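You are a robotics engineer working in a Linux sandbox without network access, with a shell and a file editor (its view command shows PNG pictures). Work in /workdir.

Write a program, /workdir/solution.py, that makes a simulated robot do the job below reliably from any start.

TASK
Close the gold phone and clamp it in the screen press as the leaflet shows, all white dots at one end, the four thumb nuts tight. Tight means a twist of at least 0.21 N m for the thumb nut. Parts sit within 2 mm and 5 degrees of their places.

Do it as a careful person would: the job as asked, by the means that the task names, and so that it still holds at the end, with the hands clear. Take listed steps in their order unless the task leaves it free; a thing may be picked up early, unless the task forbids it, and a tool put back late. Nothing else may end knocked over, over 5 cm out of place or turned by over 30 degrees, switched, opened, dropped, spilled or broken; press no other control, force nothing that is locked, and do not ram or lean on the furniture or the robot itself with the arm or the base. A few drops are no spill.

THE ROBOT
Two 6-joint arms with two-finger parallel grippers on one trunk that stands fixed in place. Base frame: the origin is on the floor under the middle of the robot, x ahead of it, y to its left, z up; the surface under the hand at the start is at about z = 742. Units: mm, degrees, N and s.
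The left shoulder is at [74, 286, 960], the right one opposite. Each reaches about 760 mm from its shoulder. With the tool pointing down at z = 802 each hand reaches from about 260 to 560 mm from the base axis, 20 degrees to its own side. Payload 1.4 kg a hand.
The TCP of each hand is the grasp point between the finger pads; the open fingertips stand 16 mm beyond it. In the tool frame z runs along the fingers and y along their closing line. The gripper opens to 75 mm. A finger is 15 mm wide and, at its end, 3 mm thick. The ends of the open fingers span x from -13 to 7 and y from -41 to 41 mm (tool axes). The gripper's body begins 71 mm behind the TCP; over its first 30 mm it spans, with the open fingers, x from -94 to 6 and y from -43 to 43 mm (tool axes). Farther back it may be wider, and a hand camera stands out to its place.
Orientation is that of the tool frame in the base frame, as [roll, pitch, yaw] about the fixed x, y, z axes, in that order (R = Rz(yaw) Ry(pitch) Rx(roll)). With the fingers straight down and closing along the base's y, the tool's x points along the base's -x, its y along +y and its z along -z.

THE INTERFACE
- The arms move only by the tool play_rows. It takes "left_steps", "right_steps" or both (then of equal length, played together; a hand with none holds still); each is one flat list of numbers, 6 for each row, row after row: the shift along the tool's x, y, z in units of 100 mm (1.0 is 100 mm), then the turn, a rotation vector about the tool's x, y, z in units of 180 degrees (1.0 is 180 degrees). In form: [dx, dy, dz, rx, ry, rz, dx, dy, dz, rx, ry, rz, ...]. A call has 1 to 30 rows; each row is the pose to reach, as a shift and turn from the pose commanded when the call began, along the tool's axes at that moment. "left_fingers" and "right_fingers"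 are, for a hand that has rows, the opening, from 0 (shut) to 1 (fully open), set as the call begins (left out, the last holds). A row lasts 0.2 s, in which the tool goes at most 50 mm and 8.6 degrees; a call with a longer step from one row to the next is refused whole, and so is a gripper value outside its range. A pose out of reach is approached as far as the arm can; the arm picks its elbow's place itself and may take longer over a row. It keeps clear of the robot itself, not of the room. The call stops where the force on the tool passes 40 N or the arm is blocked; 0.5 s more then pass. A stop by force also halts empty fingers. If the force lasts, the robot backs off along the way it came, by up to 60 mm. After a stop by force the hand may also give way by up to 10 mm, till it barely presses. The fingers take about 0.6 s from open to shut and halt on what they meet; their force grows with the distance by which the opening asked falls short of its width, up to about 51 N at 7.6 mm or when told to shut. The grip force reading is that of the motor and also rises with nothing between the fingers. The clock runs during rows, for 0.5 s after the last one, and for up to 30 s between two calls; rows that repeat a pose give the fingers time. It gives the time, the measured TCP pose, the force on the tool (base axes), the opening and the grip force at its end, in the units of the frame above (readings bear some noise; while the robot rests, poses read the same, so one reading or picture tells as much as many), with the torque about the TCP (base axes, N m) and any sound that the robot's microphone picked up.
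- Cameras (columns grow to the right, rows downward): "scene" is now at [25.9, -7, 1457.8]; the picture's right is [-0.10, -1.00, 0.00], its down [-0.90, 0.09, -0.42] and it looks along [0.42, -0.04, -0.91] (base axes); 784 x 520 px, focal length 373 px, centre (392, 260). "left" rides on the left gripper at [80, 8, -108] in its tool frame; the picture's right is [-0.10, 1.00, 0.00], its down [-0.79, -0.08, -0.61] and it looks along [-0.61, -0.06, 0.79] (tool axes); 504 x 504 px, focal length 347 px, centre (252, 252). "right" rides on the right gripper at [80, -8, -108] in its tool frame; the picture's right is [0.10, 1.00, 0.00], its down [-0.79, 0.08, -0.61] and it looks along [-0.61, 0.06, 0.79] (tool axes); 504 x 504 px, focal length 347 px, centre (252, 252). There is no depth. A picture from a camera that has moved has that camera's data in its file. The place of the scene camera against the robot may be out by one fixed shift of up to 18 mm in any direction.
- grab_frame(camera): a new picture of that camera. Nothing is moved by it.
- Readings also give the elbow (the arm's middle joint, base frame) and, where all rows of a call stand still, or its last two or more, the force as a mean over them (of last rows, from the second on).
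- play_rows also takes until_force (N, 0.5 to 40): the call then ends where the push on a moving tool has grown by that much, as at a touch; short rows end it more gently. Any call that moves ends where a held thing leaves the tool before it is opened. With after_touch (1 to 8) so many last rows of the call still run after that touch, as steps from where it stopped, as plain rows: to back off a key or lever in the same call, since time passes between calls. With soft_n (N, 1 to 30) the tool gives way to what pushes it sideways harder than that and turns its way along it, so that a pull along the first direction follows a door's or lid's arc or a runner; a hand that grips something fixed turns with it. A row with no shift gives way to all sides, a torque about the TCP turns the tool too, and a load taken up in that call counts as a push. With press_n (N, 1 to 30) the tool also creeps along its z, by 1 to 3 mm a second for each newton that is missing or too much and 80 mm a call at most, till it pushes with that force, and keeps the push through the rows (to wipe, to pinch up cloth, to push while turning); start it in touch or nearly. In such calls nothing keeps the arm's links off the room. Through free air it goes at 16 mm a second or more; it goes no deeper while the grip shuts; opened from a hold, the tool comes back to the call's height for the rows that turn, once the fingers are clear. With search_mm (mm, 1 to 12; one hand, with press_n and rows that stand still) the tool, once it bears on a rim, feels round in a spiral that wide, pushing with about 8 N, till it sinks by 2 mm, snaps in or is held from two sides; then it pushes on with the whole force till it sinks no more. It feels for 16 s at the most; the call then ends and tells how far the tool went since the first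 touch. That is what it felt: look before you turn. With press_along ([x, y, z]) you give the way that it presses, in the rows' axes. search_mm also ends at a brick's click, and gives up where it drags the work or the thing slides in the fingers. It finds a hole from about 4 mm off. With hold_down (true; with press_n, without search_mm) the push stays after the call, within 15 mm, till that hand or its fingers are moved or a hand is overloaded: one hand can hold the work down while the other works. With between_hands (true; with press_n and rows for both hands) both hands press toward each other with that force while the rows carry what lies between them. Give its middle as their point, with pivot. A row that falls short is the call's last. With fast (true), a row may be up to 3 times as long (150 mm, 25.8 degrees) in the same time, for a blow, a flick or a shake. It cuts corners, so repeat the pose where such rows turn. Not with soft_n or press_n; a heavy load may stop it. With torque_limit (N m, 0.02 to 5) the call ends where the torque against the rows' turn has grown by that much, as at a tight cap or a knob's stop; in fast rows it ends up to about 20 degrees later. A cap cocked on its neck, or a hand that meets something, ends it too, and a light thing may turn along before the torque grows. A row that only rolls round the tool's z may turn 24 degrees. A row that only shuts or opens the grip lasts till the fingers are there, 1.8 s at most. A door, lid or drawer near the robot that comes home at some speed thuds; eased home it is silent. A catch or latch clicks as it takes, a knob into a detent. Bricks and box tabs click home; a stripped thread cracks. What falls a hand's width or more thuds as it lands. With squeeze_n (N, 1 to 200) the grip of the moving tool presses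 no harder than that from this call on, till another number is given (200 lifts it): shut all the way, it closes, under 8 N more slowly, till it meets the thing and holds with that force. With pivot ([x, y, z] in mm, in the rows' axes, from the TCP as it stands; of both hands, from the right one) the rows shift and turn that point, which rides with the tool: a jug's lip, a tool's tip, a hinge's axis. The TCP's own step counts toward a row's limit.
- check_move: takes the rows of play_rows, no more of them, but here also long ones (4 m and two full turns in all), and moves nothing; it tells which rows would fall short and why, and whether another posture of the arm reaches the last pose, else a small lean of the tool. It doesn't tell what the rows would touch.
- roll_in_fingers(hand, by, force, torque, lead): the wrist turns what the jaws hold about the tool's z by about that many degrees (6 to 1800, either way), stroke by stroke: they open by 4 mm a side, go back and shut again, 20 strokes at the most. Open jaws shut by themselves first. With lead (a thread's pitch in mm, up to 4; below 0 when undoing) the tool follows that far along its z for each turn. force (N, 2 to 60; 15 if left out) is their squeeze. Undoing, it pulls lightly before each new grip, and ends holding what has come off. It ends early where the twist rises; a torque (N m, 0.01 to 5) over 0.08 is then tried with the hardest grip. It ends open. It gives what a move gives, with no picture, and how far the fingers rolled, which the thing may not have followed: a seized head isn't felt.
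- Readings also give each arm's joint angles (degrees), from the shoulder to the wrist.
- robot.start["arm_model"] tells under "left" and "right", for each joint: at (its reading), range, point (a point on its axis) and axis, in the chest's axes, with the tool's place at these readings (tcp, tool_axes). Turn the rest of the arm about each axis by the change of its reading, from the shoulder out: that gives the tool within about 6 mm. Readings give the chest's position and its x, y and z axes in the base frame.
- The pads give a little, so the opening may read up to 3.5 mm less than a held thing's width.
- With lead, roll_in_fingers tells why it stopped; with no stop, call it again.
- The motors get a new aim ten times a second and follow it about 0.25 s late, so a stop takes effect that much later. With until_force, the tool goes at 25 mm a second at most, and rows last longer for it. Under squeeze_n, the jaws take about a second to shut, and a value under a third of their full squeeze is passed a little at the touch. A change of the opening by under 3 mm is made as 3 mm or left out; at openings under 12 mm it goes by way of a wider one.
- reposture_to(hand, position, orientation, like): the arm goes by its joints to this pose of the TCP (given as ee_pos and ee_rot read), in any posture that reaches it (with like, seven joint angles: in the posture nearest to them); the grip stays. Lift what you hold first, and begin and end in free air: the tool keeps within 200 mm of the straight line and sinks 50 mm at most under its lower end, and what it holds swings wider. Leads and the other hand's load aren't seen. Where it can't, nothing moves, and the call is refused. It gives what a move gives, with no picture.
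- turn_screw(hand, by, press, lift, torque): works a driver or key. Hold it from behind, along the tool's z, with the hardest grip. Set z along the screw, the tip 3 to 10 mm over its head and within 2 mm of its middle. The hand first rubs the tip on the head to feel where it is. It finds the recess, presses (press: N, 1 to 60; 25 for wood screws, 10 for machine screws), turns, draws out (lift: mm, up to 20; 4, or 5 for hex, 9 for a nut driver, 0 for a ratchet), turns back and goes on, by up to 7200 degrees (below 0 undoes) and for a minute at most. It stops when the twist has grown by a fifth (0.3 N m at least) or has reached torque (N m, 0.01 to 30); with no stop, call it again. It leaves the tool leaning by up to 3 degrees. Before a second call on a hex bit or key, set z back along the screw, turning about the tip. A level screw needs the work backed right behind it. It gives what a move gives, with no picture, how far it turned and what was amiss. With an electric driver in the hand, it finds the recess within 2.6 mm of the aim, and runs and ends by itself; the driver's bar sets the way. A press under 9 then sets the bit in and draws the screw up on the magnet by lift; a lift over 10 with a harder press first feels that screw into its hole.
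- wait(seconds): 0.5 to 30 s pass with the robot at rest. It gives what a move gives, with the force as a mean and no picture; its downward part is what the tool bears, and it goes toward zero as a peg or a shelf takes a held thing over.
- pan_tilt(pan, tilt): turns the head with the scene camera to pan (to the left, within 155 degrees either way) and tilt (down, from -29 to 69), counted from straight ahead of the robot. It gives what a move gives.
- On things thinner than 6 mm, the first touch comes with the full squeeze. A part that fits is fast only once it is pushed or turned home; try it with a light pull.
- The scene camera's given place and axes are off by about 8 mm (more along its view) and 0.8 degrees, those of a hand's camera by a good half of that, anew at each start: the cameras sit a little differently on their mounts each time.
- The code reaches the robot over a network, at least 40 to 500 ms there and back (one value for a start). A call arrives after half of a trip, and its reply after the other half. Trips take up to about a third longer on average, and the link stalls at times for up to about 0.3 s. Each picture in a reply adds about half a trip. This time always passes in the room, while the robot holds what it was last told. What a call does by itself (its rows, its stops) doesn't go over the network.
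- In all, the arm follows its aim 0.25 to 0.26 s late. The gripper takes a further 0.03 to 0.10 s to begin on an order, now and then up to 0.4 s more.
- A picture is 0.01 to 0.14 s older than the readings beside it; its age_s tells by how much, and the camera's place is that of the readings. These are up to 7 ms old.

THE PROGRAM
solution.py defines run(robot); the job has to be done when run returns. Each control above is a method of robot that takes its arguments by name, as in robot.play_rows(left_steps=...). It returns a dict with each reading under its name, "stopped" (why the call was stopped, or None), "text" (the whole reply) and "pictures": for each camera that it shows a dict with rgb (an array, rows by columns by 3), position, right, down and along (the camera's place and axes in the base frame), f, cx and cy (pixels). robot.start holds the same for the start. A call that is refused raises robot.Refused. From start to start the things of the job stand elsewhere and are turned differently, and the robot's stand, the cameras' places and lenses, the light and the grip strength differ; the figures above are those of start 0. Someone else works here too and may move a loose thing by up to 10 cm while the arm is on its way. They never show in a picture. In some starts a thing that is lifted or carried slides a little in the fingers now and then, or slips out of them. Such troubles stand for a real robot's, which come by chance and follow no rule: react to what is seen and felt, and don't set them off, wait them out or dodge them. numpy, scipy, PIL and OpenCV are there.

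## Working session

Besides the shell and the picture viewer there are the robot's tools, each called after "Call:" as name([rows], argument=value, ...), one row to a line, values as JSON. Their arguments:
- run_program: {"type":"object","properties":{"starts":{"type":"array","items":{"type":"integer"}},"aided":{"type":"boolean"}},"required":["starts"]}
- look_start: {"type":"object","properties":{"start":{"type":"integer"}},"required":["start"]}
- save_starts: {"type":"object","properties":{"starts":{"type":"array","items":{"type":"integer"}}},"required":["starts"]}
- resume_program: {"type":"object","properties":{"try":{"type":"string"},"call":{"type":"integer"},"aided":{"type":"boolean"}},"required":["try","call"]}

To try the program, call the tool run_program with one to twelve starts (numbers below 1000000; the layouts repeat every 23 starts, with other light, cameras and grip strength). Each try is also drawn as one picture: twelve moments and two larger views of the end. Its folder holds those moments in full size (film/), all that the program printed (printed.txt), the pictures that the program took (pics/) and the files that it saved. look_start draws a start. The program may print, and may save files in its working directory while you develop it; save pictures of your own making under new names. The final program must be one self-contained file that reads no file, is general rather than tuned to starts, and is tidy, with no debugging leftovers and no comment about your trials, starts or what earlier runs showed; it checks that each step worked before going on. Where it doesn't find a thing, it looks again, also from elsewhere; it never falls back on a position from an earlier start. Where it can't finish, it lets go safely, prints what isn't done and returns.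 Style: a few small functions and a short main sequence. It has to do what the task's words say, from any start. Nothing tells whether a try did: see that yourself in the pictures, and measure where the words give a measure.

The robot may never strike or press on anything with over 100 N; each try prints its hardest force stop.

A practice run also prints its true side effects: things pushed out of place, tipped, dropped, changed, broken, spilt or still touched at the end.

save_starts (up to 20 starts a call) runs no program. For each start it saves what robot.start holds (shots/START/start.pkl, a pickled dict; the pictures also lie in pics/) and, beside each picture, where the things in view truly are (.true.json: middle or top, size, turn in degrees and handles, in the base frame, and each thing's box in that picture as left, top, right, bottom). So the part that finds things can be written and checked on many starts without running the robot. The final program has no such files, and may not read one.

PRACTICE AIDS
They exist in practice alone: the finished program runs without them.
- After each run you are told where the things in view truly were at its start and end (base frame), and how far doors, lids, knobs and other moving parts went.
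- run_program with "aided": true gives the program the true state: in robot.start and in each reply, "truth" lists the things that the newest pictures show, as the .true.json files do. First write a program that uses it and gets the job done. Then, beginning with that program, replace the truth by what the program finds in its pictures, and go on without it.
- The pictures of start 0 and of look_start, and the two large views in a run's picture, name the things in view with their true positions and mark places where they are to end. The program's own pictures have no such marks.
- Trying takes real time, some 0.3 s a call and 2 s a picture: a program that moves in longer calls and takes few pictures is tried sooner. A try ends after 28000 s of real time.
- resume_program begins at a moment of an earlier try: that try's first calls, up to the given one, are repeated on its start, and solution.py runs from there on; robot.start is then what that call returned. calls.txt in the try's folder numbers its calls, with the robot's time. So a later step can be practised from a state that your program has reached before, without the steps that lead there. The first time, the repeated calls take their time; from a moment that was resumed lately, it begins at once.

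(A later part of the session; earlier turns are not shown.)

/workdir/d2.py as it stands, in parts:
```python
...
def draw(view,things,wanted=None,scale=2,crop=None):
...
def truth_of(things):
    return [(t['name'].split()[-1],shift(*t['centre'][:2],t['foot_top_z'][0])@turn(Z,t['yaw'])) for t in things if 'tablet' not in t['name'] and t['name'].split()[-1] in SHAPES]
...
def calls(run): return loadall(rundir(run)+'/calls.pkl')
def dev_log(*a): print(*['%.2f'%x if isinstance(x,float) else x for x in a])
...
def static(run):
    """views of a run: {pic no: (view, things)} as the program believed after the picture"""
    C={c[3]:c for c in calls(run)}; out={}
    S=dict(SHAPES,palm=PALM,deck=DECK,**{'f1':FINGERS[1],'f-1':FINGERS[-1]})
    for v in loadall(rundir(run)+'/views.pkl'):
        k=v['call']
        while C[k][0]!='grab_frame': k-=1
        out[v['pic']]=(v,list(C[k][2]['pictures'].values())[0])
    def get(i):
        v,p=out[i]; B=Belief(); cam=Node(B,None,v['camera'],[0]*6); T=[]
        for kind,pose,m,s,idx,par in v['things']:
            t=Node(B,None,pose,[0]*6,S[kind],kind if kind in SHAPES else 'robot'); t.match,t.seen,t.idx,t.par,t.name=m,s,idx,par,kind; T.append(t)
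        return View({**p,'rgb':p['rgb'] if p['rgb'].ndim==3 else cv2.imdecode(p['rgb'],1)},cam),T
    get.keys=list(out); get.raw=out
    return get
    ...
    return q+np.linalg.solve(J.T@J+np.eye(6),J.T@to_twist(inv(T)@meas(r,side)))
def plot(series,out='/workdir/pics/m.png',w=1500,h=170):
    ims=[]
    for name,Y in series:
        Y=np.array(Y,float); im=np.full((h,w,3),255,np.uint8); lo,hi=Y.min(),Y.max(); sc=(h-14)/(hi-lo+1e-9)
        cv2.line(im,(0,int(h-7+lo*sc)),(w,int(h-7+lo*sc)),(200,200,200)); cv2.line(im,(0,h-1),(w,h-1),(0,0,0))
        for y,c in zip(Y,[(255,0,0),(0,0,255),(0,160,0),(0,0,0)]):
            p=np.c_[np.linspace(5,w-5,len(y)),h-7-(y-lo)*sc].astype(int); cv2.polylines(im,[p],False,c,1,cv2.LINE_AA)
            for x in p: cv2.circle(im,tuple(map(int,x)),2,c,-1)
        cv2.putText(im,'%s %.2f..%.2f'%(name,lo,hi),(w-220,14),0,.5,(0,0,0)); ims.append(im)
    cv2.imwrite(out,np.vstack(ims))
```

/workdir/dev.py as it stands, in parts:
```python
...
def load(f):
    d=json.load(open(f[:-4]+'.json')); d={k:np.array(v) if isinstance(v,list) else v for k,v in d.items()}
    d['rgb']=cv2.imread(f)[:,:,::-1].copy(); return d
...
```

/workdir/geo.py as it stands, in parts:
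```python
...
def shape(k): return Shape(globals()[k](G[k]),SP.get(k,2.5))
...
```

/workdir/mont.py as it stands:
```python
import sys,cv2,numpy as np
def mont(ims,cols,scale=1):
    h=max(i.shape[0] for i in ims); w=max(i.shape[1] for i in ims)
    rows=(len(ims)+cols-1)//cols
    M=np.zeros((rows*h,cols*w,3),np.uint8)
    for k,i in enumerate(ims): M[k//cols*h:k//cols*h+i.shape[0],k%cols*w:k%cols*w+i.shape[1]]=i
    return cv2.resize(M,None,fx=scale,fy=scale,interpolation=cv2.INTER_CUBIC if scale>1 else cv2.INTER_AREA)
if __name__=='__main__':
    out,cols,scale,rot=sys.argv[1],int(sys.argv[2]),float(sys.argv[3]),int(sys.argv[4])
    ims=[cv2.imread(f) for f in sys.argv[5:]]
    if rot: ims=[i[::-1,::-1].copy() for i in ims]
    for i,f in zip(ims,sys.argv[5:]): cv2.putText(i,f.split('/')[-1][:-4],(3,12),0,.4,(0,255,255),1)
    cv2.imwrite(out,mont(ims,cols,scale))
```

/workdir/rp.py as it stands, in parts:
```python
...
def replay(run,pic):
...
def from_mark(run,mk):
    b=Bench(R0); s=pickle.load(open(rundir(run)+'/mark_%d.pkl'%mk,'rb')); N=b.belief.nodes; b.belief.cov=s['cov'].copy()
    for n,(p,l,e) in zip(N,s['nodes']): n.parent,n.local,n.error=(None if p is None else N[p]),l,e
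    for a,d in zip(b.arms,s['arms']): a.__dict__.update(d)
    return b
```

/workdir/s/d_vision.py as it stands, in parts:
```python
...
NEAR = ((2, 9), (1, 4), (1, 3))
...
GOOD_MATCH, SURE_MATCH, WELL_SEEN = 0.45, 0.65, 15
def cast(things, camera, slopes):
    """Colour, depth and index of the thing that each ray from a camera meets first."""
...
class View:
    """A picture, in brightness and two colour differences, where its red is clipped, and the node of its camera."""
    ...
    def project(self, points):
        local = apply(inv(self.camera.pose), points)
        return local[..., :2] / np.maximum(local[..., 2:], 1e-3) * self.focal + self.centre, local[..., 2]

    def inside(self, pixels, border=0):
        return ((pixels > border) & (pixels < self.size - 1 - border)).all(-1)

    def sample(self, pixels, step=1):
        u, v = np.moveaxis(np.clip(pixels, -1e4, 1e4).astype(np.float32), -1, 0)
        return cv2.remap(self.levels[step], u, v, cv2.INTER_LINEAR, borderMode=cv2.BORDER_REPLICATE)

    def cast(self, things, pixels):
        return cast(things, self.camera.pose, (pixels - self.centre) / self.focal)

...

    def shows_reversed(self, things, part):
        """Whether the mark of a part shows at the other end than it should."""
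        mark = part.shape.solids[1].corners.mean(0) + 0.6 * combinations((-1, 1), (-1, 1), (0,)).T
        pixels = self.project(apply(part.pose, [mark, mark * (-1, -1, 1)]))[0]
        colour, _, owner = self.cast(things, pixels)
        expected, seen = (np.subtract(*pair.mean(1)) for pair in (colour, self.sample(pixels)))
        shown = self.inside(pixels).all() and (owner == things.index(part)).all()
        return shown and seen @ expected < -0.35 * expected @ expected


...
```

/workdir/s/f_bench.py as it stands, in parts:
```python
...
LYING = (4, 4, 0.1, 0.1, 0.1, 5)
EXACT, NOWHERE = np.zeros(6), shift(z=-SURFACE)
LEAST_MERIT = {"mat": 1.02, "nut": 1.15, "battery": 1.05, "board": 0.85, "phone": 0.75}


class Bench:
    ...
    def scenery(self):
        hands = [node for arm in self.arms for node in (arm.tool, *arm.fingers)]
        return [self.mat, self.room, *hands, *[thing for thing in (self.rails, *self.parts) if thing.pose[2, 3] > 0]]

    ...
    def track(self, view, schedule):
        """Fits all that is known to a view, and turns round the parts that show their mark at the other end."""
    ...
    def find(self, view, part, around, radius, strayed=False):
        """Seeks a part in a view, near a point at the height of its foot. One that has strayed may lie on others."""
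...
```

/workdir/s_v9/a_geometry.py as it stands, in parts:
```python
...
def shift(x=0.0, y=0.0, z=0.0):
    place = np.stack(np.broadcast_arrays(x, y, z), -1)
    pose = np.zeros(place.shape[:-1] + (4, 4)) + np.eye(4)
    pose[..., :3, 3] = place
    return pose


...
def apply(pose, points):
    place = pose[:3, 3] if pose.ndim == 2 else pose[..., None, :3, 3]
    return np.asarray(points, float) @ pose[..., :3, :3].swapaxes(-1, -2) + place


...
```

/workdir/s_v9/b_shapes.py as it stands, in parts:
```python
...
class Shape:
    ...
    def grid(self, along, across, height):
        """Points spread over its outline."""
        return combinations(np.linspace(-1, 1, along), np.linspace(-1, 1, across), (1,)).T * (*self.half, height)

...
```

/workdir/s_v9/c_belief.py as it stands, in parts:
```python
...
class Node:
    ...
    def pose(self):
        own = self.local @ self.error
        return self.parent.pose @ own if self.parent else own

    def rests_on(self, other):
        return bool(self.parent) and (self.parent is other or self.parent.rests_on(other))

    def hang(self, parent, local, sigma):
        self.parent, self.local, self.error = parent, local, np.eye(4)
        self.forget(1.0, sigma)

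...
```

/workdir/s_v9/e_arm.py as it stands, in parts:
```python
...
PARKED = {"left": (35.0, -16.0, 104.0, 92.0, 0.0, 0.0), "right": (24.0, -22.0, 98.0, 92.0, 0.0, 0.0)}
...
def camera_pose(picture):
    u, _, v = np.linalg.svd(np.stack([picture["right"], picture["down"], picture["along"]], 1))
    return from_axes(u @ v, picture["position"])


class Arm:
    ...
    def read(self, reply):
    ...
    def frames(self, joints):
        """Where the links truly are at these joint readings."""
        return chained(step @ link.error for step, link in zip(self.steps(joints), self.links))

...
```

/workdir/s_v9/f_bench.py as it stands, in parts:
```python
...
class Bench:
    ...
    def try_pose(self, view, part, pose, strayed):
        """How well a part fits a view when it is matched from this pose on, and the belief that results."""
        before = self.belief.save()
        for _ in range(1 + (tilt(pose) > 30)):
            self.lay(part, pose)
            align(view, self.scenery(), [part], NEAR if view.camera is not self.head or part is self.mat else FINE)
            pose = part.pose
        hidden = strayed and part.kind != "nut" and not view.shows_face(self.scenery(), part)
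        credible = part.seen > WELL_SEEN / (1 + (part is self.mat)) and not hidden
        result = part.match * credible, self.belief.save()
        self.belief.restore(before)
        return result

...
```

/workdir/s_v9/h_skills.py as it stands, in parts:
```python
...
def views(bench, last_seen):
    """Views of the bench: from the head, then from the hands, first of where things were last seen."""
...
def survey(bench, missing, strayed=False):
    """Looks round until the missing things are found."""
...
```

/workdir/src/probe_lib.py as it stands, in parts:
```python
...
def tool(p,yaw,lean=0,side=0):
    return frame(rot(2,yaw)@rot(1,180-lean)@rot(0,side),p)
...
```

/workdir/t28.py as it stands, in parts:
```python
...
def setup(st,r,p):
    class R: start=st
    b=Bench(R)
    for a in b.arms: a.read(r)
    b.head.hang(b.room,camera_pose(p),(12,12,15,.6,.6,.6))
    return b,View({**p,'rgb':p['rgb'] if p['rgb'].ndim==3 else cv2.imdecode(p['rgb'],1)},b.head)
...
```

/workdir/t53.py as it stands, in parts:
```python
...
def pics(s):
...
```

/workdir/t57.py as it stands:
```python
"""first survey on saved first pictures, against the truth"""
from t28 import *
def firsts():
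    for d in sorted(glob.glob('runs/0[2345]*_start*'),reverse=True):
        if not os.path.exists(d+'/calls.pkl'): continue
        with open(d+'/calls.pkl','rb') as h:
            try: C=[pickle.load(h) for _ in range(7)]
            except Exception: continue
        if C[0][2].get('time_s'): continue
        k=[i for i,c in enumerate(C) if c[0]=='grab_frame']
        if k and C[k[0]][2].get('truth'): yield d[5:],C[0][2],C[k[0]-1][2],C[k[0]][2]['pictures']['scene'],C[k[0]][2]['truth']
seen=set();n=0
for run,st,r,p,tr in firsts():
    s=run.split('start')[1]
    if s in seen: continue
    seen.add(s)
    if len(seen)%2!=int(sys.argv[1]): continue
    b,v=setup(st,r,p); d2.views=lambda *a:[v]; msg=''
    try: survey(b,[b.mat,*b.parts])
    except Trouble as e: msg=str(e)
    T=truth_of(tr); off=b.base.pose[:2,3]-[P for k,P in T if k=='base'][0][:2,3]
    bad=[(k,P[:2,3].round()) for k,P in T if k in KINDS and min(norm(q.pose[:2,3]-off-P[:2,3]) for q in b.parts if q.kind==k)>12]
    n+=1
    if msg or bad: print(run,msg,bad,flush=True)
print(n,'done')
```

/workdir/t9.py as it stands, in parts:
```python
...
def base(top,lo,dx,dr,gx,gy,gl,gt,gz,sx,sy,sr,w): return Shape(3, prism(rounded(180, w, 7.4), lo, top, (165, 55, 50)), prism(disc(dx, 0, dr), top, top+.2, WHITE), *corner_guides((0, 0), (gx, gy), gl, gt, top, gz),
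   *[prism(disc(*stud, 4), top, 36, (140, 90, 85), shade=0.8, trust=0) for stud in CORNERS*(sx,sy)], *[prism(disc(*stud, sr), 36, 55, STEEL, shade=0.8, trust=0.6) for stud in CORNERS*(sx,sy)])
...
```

```bash
cd /workdir; cp s_v9/d_vision.py s_v9/f_bench.py s/; python3 - <<'E'
p='s/d_vision.py'; s=open(p).read()
new='''    def evidence(self, things, part):
        """How many times better the colours in and round a part's outline fit the picture with it than without."""
        pixels = self.project(apply(part.pose, part.shape.grid(14, 10, part.shape.face) * (1.3, 1.3, 1)))[0]
        present, _, owner = self.cast(things, pixels)
        absent = self.cast([thing for thing in things if thing is not part and not thing.rests_on(part)], pixels)[0]
        known = self.inside(pixels) & np.isin(owner, np.flatnonzero([thing.kind != "robot" for thing in things]))
        seen, present, absent = (colours[known] / (norm(colours[known]) + 1e-9)
                                 for colours in (self.sample(pixels[None])[0], present, absent))
        return (norm(seen - absent) / (norm(seen - present) + 1e-9)) ** 2

'''
s=s.replace("    def shows_reversed(self",new+"    def shows_reversed(self")
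open(p,'w').write(s)
p='s/f_bench.py'; s=open(p).read()
old='''        credible = part.seen > WELL_SEEN / (1 + (part is self.mat)) and not hidden
'''
new='''        absent = part is not self.mat and view.evidence(self.scenery(), part) < LEAST_EVIDENCE.get(part.kind, 0.45)
        credible = part.seen > WELL_SEEN / (1 + (part is self.mat)) and not hidden and not absent
        dev_log("    evidence", part.match, view.evidence(self.scenery(), part), hidden)  #DEV
'''
assert old in s; s=s.replace(old,new)
s=s.replace('''"phone": 0.75}
''','''"phone": 0.75}
LEAST_EVIDENCE = {"pad": 1.5, "nut": 1.2, "battery": 0.8}
''')
open(p,'w').write(s)
E
cat > t60.py <<'E'
"""t60.py devrun mark run kind idx pics..."""
from rp import *
import d2
def view_of(b,run,name):
    f=f'runs/{run}/pics/{name}'; p=json.load(open(f+'.json')); p['rgb']=cv2.imread(f+'.png')[...,::-1]
    if 'scene' in name:
        for a in b.arms: a.tool.hang(a.tool.parent,inv(a.tool.parent.pose)@a.frames(np.array(PARKED[a.side],float))[-1],EXACT)
        b.head.hang(b.room,camera_pose(p),(12,12,15,.6,.6,.6)); return View(p,b.head)
dev,mk,run,idx=sys.argv[1],int(sys.argv[2]),sys.argv[3],int(sys.argv[4])
for name in sys.argv[5:]:
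    b=from_mark(dev,mk); part=b.parts[idx]; v=view_of(b,run,name); part.hang(b.room,shift(430,80,742),LYING)
    b.track(v,NEAR); print(name,[(t.kind,round(float(t.match),2)) for t in b.parts])
    b.find(v,part,b.mat.pose[:3,3],370,True)
    cv2.imwrite('pics/m.png',draw(v,b.scenery(),None,4,(220,540,180,420)))
E
python3 t60.py 056_start125 201 055_start125 4 336_scene 356_scene 2>&1 | paste - - | cut -c1-200 | head -90
```

```text
336_scene [('base', 0.8), ('plate', 1.0), ('pad', 0.93), ('pad', 1.0), ('screen', 0.33), ('phone', 0.94), ('battery', 0.97), ('nut', 1.0), ('nut', 1.0), ('nut', 0.99), ('nut', 0.97), ('board', 0.91)]	
    evidence 0.58 0.06 False	    evidence 0.37 0.15 False
    evidence 0.37 0.15 False	    evidence 0.54 0.15 False
    evidence 0.54 0.15 False	    evidence 0.41 0.07 False
    evidence 0.51 0.07 False	    evidence 0.51 0.07 False
    evidence 0.12 0.06 False	    evidence 0.53 0.07 False
    evidence 0.10 0.06 False	    evidence 0.52 0.06 False
    evidence 0.45 0.06 False	    evidence 0.51 0.07 False
    evidence 0.45 0.06 False	    evidence 0.59 0.08 False
    evidence 0.61 0.07 False	    evidence 0.48 0.07 False
    evidence 0.55 0.08 False	    evidence 0.61 0.07 False
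    evidence 0.46 0.09 False	    evidence 0.24 0.16 False
    evidence 0.35 0.19 False	    evidence 0.32 0.21 False
    evidence 0.11 0.21 False	    evidence 0.35 0.20 False
    evidence 0.30 0.19 False	    evidence 0.37 0.23 False
    evidence 0.37 0.26 False	    evidence 0.38 0.21 False
    evidence 0.39 0.24 False	    evidence 0.36 0.19 False
    evidence 0.34 0.23 False	    evidence 0.34 0.17 False
    evidence 0.07 0.09 False	    evidence 0.15 0.19 False
    evidence 0.10 0.13 False	not found screen [426.7   81.36 742.  ] 1.74 0.00 0.33 1.00 39
356_scene [('base', 0.8), ('plate', 1.0), ('pad', 0.93), ('pad', 1.0), ('screen', 0.24), ('phone', 0.94), ('battery', 0.97), ('nut', 1.0), ('nut', 1.0), ('nut', 0.99), ('nut', 0.97), ('board', 0.9)]	 
    evidence 0.36 0.15 False	    evidence 0.75 0.37 True
    evidence 0.56 0.06 False	    evidence 0.55 0.14 False
    evidence 0.55 0.14 False	    evidence 0.29 0.13 False
    evidence 0.35 0.19 False	    evidence 0.32 0.21 False
    evidence 0.11 0.21 False	    evidence 0.34 0.20 False
    evidence 0.29 0.20 False	    evidence 0.37 0.23 False
    evidence 0.39 0.26 False	    evidence 0.38 0.21 False
    evidence 0.44 0.23 False	    evidence 0.37 0.19 False
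    evidence 0.35 0.23 False	    evidence 0.35 0.16 False
    evidence 0.08 0.10 False	    evidence 0.16 0.19 False
    evidence 0.11 0.15 False	    evidence 0.42 0.07 False
    evidence 0.47 0.06 False	    evidence 0.49 0.07 False
    evidence 0.13 0.06 False	    evidence 0.51 0.07 False
    evidence 0.08 0.05 False	    evidence 0.51 0.06 False
    evidence 0.45 0.06 False	    evidence 0.59 0.07 False
    evidence 0.42 0.06 False	    evidence 0.66 0.07 False
    evidence 0.48 0.07 False	    evidence 0.47 0.06 False
    evidence 0.50 0.07 False	    evidence 0.59 0.06 False
    evidence 0.43 0.07 False	not found screen [430.02  80.08 742.  ] -0.00 0.00 0.24 1.00 39
```

View /workdir/pics/m.png

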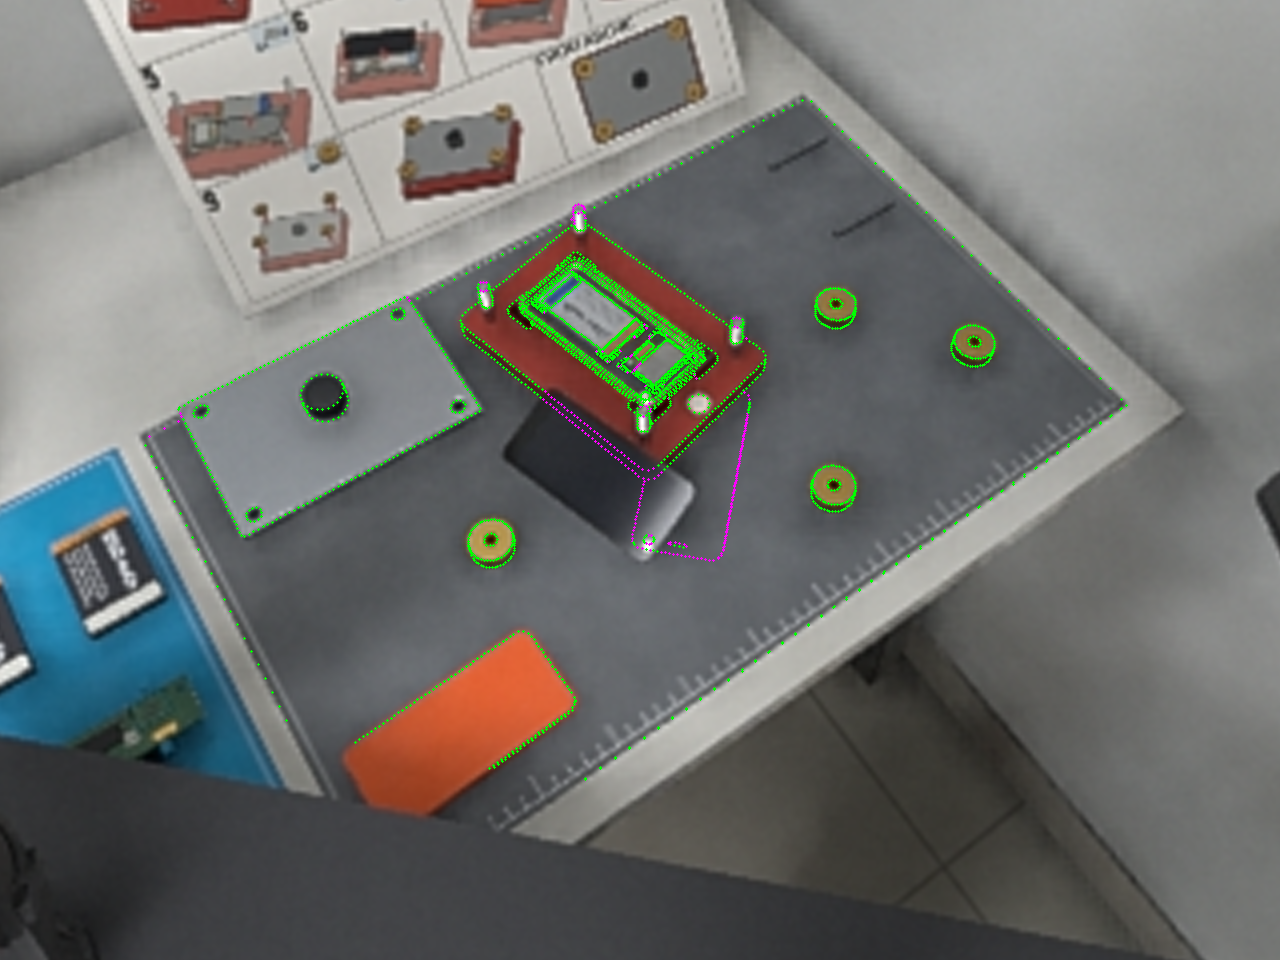

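```bash
cd /workdir; sed -i 's/LEAST_EVIDENCE.get(part.kind, 0.45)/LEAST_EVIDENCE.get(part.kind, 0.4)/' s/f_bench.py; cat > t61.py <<'E'
"""all logged searches after the start: every tried pose with its evidence and whether it is true"""
from rp import *
import d2,re
d2.dev_log=d2.dev_find=lambda *a:0
out=[]; part_i=int(sys.argv[1])
runs=[os.path.basename(d) for d in sorted(glob.glob('runs/0[345]*_start*'),reverse=True) if os.path.exists(d+'/views.pkl') and d[5:8]>='031']
orig=View.evidence
for run in runs[part_i::2]:
    L=[(int(m[1]),m[3]) for m in re.finditer(r'^\[(\d+) \d+s\] (not )?found (\w+)',open(f'runs/{run}/log.txt').read(),re.M)]
    L=[x for x in dict.fromkeys(L) if x[0]>32 and x[1] not in('mat','base')]
    if not L: continue
    try: g=static(run)
    except Exception: continue
    cnt={}
    for call,kind in L:
        cnt[kind]=cnt.get(kind,0)+1
        if cnt[kind]>3: continue
        ks=[k for k in g.keys if g.raw[k][0]['call']==call]
        if not ks: continue
        res=[]
        for mode in (0,1):
            View.evidence=orig if mode else (lambda *a:9)
            b,v,tr=replay(run,ks[0])
            if not tr: break
            c=[p for p in b.parts if p.kind==kind and p.parent is b.room]
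            if not c: break
            p=c[0]; T=truth_of(tr); B=[P for k,P in T if k=='base']
            off=b.base.pose[:2,3]-B[0][:2,3] if B else 0
            ok=b.find(v,p,b.mat.pose[:3,3],370,True)
            err=min([norm(p.pose[:2,3]-off-P[:2,3]) for k,P in T if k==kind],default=999)
            res.append(('none' if not ok else 'TRUE' if err<16 else 'FALSE',round(float(p.match),2),round(float(orig(v,b.scenery(),p)),2)))
            if not ok or res[0][2]>2: res.append(res[0]); break
        if res: print(run,ks[0],kind,'head' if v.camera is b.head else 'hand',*res[:2],flush=True)
E
export OMP_NUM_THREADS=1; (timeout 2400 python3 t61.py 0 > o1.txt 2>&1 & timeout 2400 python3 t61.py 1 > o2.txt 2>&1; wait); cat o1.txt o2.txt | awk '{print $5,$8}' | sort | uniq -c
```

```text
      2 ('FALSE', ('FALSE',
      5 ('FALSE', ('none',
    155 ('TRUE', ('TRUE',
     10 ('none', ('none',
```

```bash
cd /workdir; cat o1.txt o2.txt | grep -v "('TRUE'.*('TRUE'"; cat o1.txt o2.txt | grep TRUE | tr -d '(),' | sort -k7 -n | head -8
```

```text
056_start134 61 pad hand ('none', 0.0, 0.01) ('none', 0.0, 0.01)
056_start134 62 pad head ('FALSE', 0.75, 0.24) ('none', 0.75, 0.24)
056_start134 63 pad hand ('FALSE', 0.76, 0.22) ('none', 0.41, 0.13)
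044_start89 28 board head ('none', 0.44, 0.89) ('none', 0.44, 0.89)
032_start55 55 screen hand ('FALSE', 0.62, 1.15) ('FALSE', 0.62, 1.15)
032_start45 133 nut hand ('none', 0.39, 2.17) ('none', 0.39, 2.17)
053_start31 109 nut hand ('none', 0.0, 0.0) ('none', 0.0, 0.0)
053_start31 110 nut head ('none', 0.0, 0.01) ('none', 0.0, 0.01)
053_start31 111 nut head ('none', 0.0, 0.01) ('none', 0.0, 0.01)
047_start80 76 pad hand ('none', 0.0, 0.05) ('none', 0.0, 0.05)
047_start80 77 pad head ('FALSE', 0.73, 0.2) ('none', 0.72, 0.2)
047_start80 78 pad hand ('FALSE', 0.74, 0.19) ('none', 0.51, 0.18)
044_start86 66 screen hand ('FALSE', 0.61, 0.3) ('none', 0.54, 0.34)
038_start59 56 screen hand ('FALSE', 0.75, 1.55) ('FALSE', 0.75, 1.55)
032_start52 30 board hand ('none', 0.59, 0.76) ('none', 0.59, 0.76)
031_start29 112 nut hand ('none', 0.37, 3.06) ('none', 0.37, 3.06)
031_start27 59 screen hand ('none', 0.01, 0.67) ('none', 0.01, 0.67)
049_start13 82 phone head 'TRUE' 0.73 0.33 'TRUE' 0.77 0.85
049_start13 85 phone head 'TRUE' 0.7 0.41 'TRUE' 0.7 0.41
048_start8 61 phone head 'TRUE' 0.84 0.48 'TRUE' 0.84 0.48
048_start8 64 phone head 'TRUE' 0.77 0.48 'TRUE' 0.77 0.48
048_start8 67 phone head 'TRUE' 0.79 0.52 'TRUE' 0.79 0.52
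048_start11 58 board head 'TRUE' 0.85 0.54 'TRUE' 0.85 0.54
043_start75 34 board head 'TRUE' 0.75 0.58 'TRUE' 0.75 0.58
044_start91 40 board head 'TRUE' 0.83 0.58 'TRUE' 0.83 0.58
```

```bash
cd /workdir; sed -i 's/LEAST_EVIDENCE = {"pad": 1.5, "nut": 1.2, "battery": 0.8}/LEAST_EVIDENCE = {"pad": 1.5, "nut": 1.2, "battery": 0.8, "phone": 0.3}/' s/f_bench.py; export OMP_NUM_THREADS=1; (timeout 560 python3 t57.py 0 & timeout 560 python3 t57.py 1; wait); cp -r s s_v10; python3 build.py final; cp solution.py final_v3.py; awk 'length>120' solution.py | wc -l; diff final_v2.py final_v3.py
```

```text
053_start32 not found: phone [('phone', array([654.,  39.]))]
053_start31 not found: nut [('nut', array([212., 239.]))]
053_start23 not found: board [('board', array([ 487., -309.]))]
049_start21 not found: board [('board', array([ 594., -241.]))]
048_start0 not found: board [('board', array([ 487., -309.]))]
043_start69 not found: board [('board', array([ 487., -309.]))]
032_start46 not found: board [('board', array([ 487., -309.]))]
032_start44 not found: board [('board', array([ 594., -241.]))]
46 done
46 done
0
410a411,420
>     def evidence(self, things, part):
>         """How many times better the colours in and round a part's outline fit the picture with it than without."""
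>         pixels = self.project(apply(part.pose, part.shape.grid(14, 10, part.shape.face) * (1.3, 1.3, 1)))[0]
>         present, _, owner = self.cast(things, pixels)
>         absent = self.cast([thing for thing in things if thing is not part and not thing.rests_on(part)], pixels)[0]
>         known = self.inside(pixels) & np.isin(owner, np.flatnonzero([thing.kind != "robot" for thing in things]))
>         seen, present, absent = (colours[known] / (norm(colours[known]) + 1e-9)
>                                  for colours in (self.sample(pixels[None])[0], present, absent))
>         return (norm(seen - absent) / (norm(seen - present) + 1e-9)) ** 2
> 
787a798
> LEAST_EVIDENCE = {"pad": 1.5, "nut": 1.2, "battery": 0.8, "phone": 0.3}
892c903,904
<         credible = part.seen > WELL_SEEN / (1 + (part is self.mat)) and not hidden
---
>         absent = part is not self.mat and view.evidence(self.scenery(), part) < LEAST_EVIDENCE.get(part.kind, 0.4)
>         credible = part.seen > WELL_SEEN / (1 + (part is self.mat)) and not hidden and not absent
```

```bash
cd /workdir; cat > t62.py <<'E'
from rp import *
import d2,t28
def log(*a): print(*['%.2f'%x if isinstance(x,float) else x for x in a])
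d2.dev_log=log
for run in sys.argv[1:]:
    with open(f'runs/{run}/calls.pkl','rb') as h: C=[pickle.load(h) for _ in range(7)]
    k=[i for i,c in enumerate(C) if c[0]=='grab_frame'][0]
    b,v=t28.setup(C[0][2],C[k-1][2],C[k][2]['pictures']['scene']); d2.views=lambda *a:[v]
    try: survey(b,[b.mat,*b.parts])
    except Trouble as e: print(e)
E
python3 t62.py 049_start21 | tail -5; python3 t62.py 032_start44 | tail -5;  python3 t62.py 053_start31 | tail -9; grep "nut" runs/053_start31/log.txt | sed -n 10,16p
```

```text
found nut [ 562.65 -172.92  742.  ] -3.96 0.00 0.98 1.79 2
    evidence 0.73 0.40 False
    evidence 0.69 0.33 False
not found board [   0.    0. -742.] 0.00 0.00 0.00 0.85 3
not found: board
found nut [ 567.98 -163.33  742.  ] -4.02 0.00 0.97 1.82 2
    evidence 0.78 0.34 False
    evidence 0.78 0.31 False
not found board [   0.    0. -742.] 0.00 0.00 0.00 0.85 3
not found: board
found nut [460.1   62.93 742.  ] -3.87 0.00 1.00 1.91 2
    evidence 1.00 1.00 False
    evidence 0.00 2.72 False
    evidence 1.00 1.00 False
not found nut [   0.    0. -742.] 0.00 0.00 0.00 1.15 4
    evidence 0.88 1.54 False
    evidence 0.88 1.63 False
found board [ 450.2  -124.7   741.96] 23.28 0.55 0.88 1.49 3
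not found: nut
[5 8s]   find nut [461.14  62.8  742.  ] -3.94 0.00 1.00 23.99 0.18
[5 8s]   find nut [461.88  -6.53 742.  ] -4.07 0.00 1.00 26.57 0.16
[5 8s] found nut [461.14  62.8  742.  ] -3.94 0.00 1.00 1.18 4
[5 8s]   pic 1 mat:0.83/20 base:0.90/175 plate:0.99/121 pad:1.00/87 pad:1.00/73 scree:0.92/43 phone:0.74/138 batte:0.97/92 nut:1.00/37 nut:1.00/36 nut:1.00/35 nut:1.00/24 board:0.88/90
[8 30s]   pic 2 mat:1.00/10 robot:0.83/46 robot:0.68/37 base:0.85/110 plate:0.99/37 pad:1.00/132 pad:1.00/174 scree:0.70/13 phone:0.98/77 batte:0.99/178 nut:0.97/79 nut:0.98/79 nut:0.66/17
[11 35s]   pic 3 mat:0.83/10 robot:0.97/36 robot:0.75/36 base:0.97/187 pad:1.00/104 scree:0.80/71 phone:0.97/190 batte:1.00/86 nut:1.00/32 nut:1.00/75 nut:1.00/54 nut:1.00/31
[14 40s]   pic 4 mat:0.87/12 robot:0.80/44 robot:0.90/45 base:0.45/7 pad:0.97/101 pad:0.79/100 phone:0.89/8 batte:0.99/170 nut:0.92/79 nut:1.00/38
```

```bash
cd /workdir; sed -i 's/"battery": 0.8, "phone": 0.3}/"battery": 0.8, "screen": 0.4}/; s/LEAST_EVIDENCE.get(part.kind, 0.4)/LEAST_EVIDENCE.get(part.kind, 0.3)/' s/f_bench.py; grep -n LEAST_EVIDENCE s/f_bench.py; python3 t62.py 049_start21 032_start44 056_start134 | grep "found board\|found pad\|not found"; cp s/* s_v10/; python3 build.py final; cp solution.py final_v3.py
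```

```text
9:LEAST_EVIDENCE = {"pad": 1.5, "nut": 1.2, "battery": 0.8, "screen": 0.4}
118:        absent = part is not self.mat and view.evidence(self.scenery(), part) < LEAST_EVIDENCE.get(part.kind, 0.3)
found pad [342.26 -99.88 742.06] -10.26 0.54 1.00 2.00 3
found pad [248.38  23.24 742.  ] -37.60 0.00 1.00 1.75 2
found board [ 586.96 -229.07  742.  ] -24.20 0.00 0.73 1.13 3
found pad [348.04 -90.54 741.93] -10.25 0.73 1.00 2.01 3
found pad [254.25  31.51 742.  ] -37.42 0.00 1.00 1.80 2
found board [ 592.69 -219.38  742.  ] -17.41 0.00 0.78 1.21 3
found pad [346.6   76.19 742.  ] 7.55 0.00 1.00 2.02 2
found pad [195.27 176.24 742.  ] -47.75 0.00 1.00 1.34 4
found board [490.79 -98.33 742.  ] 79.93 0.00 0.75 1.25 3
```

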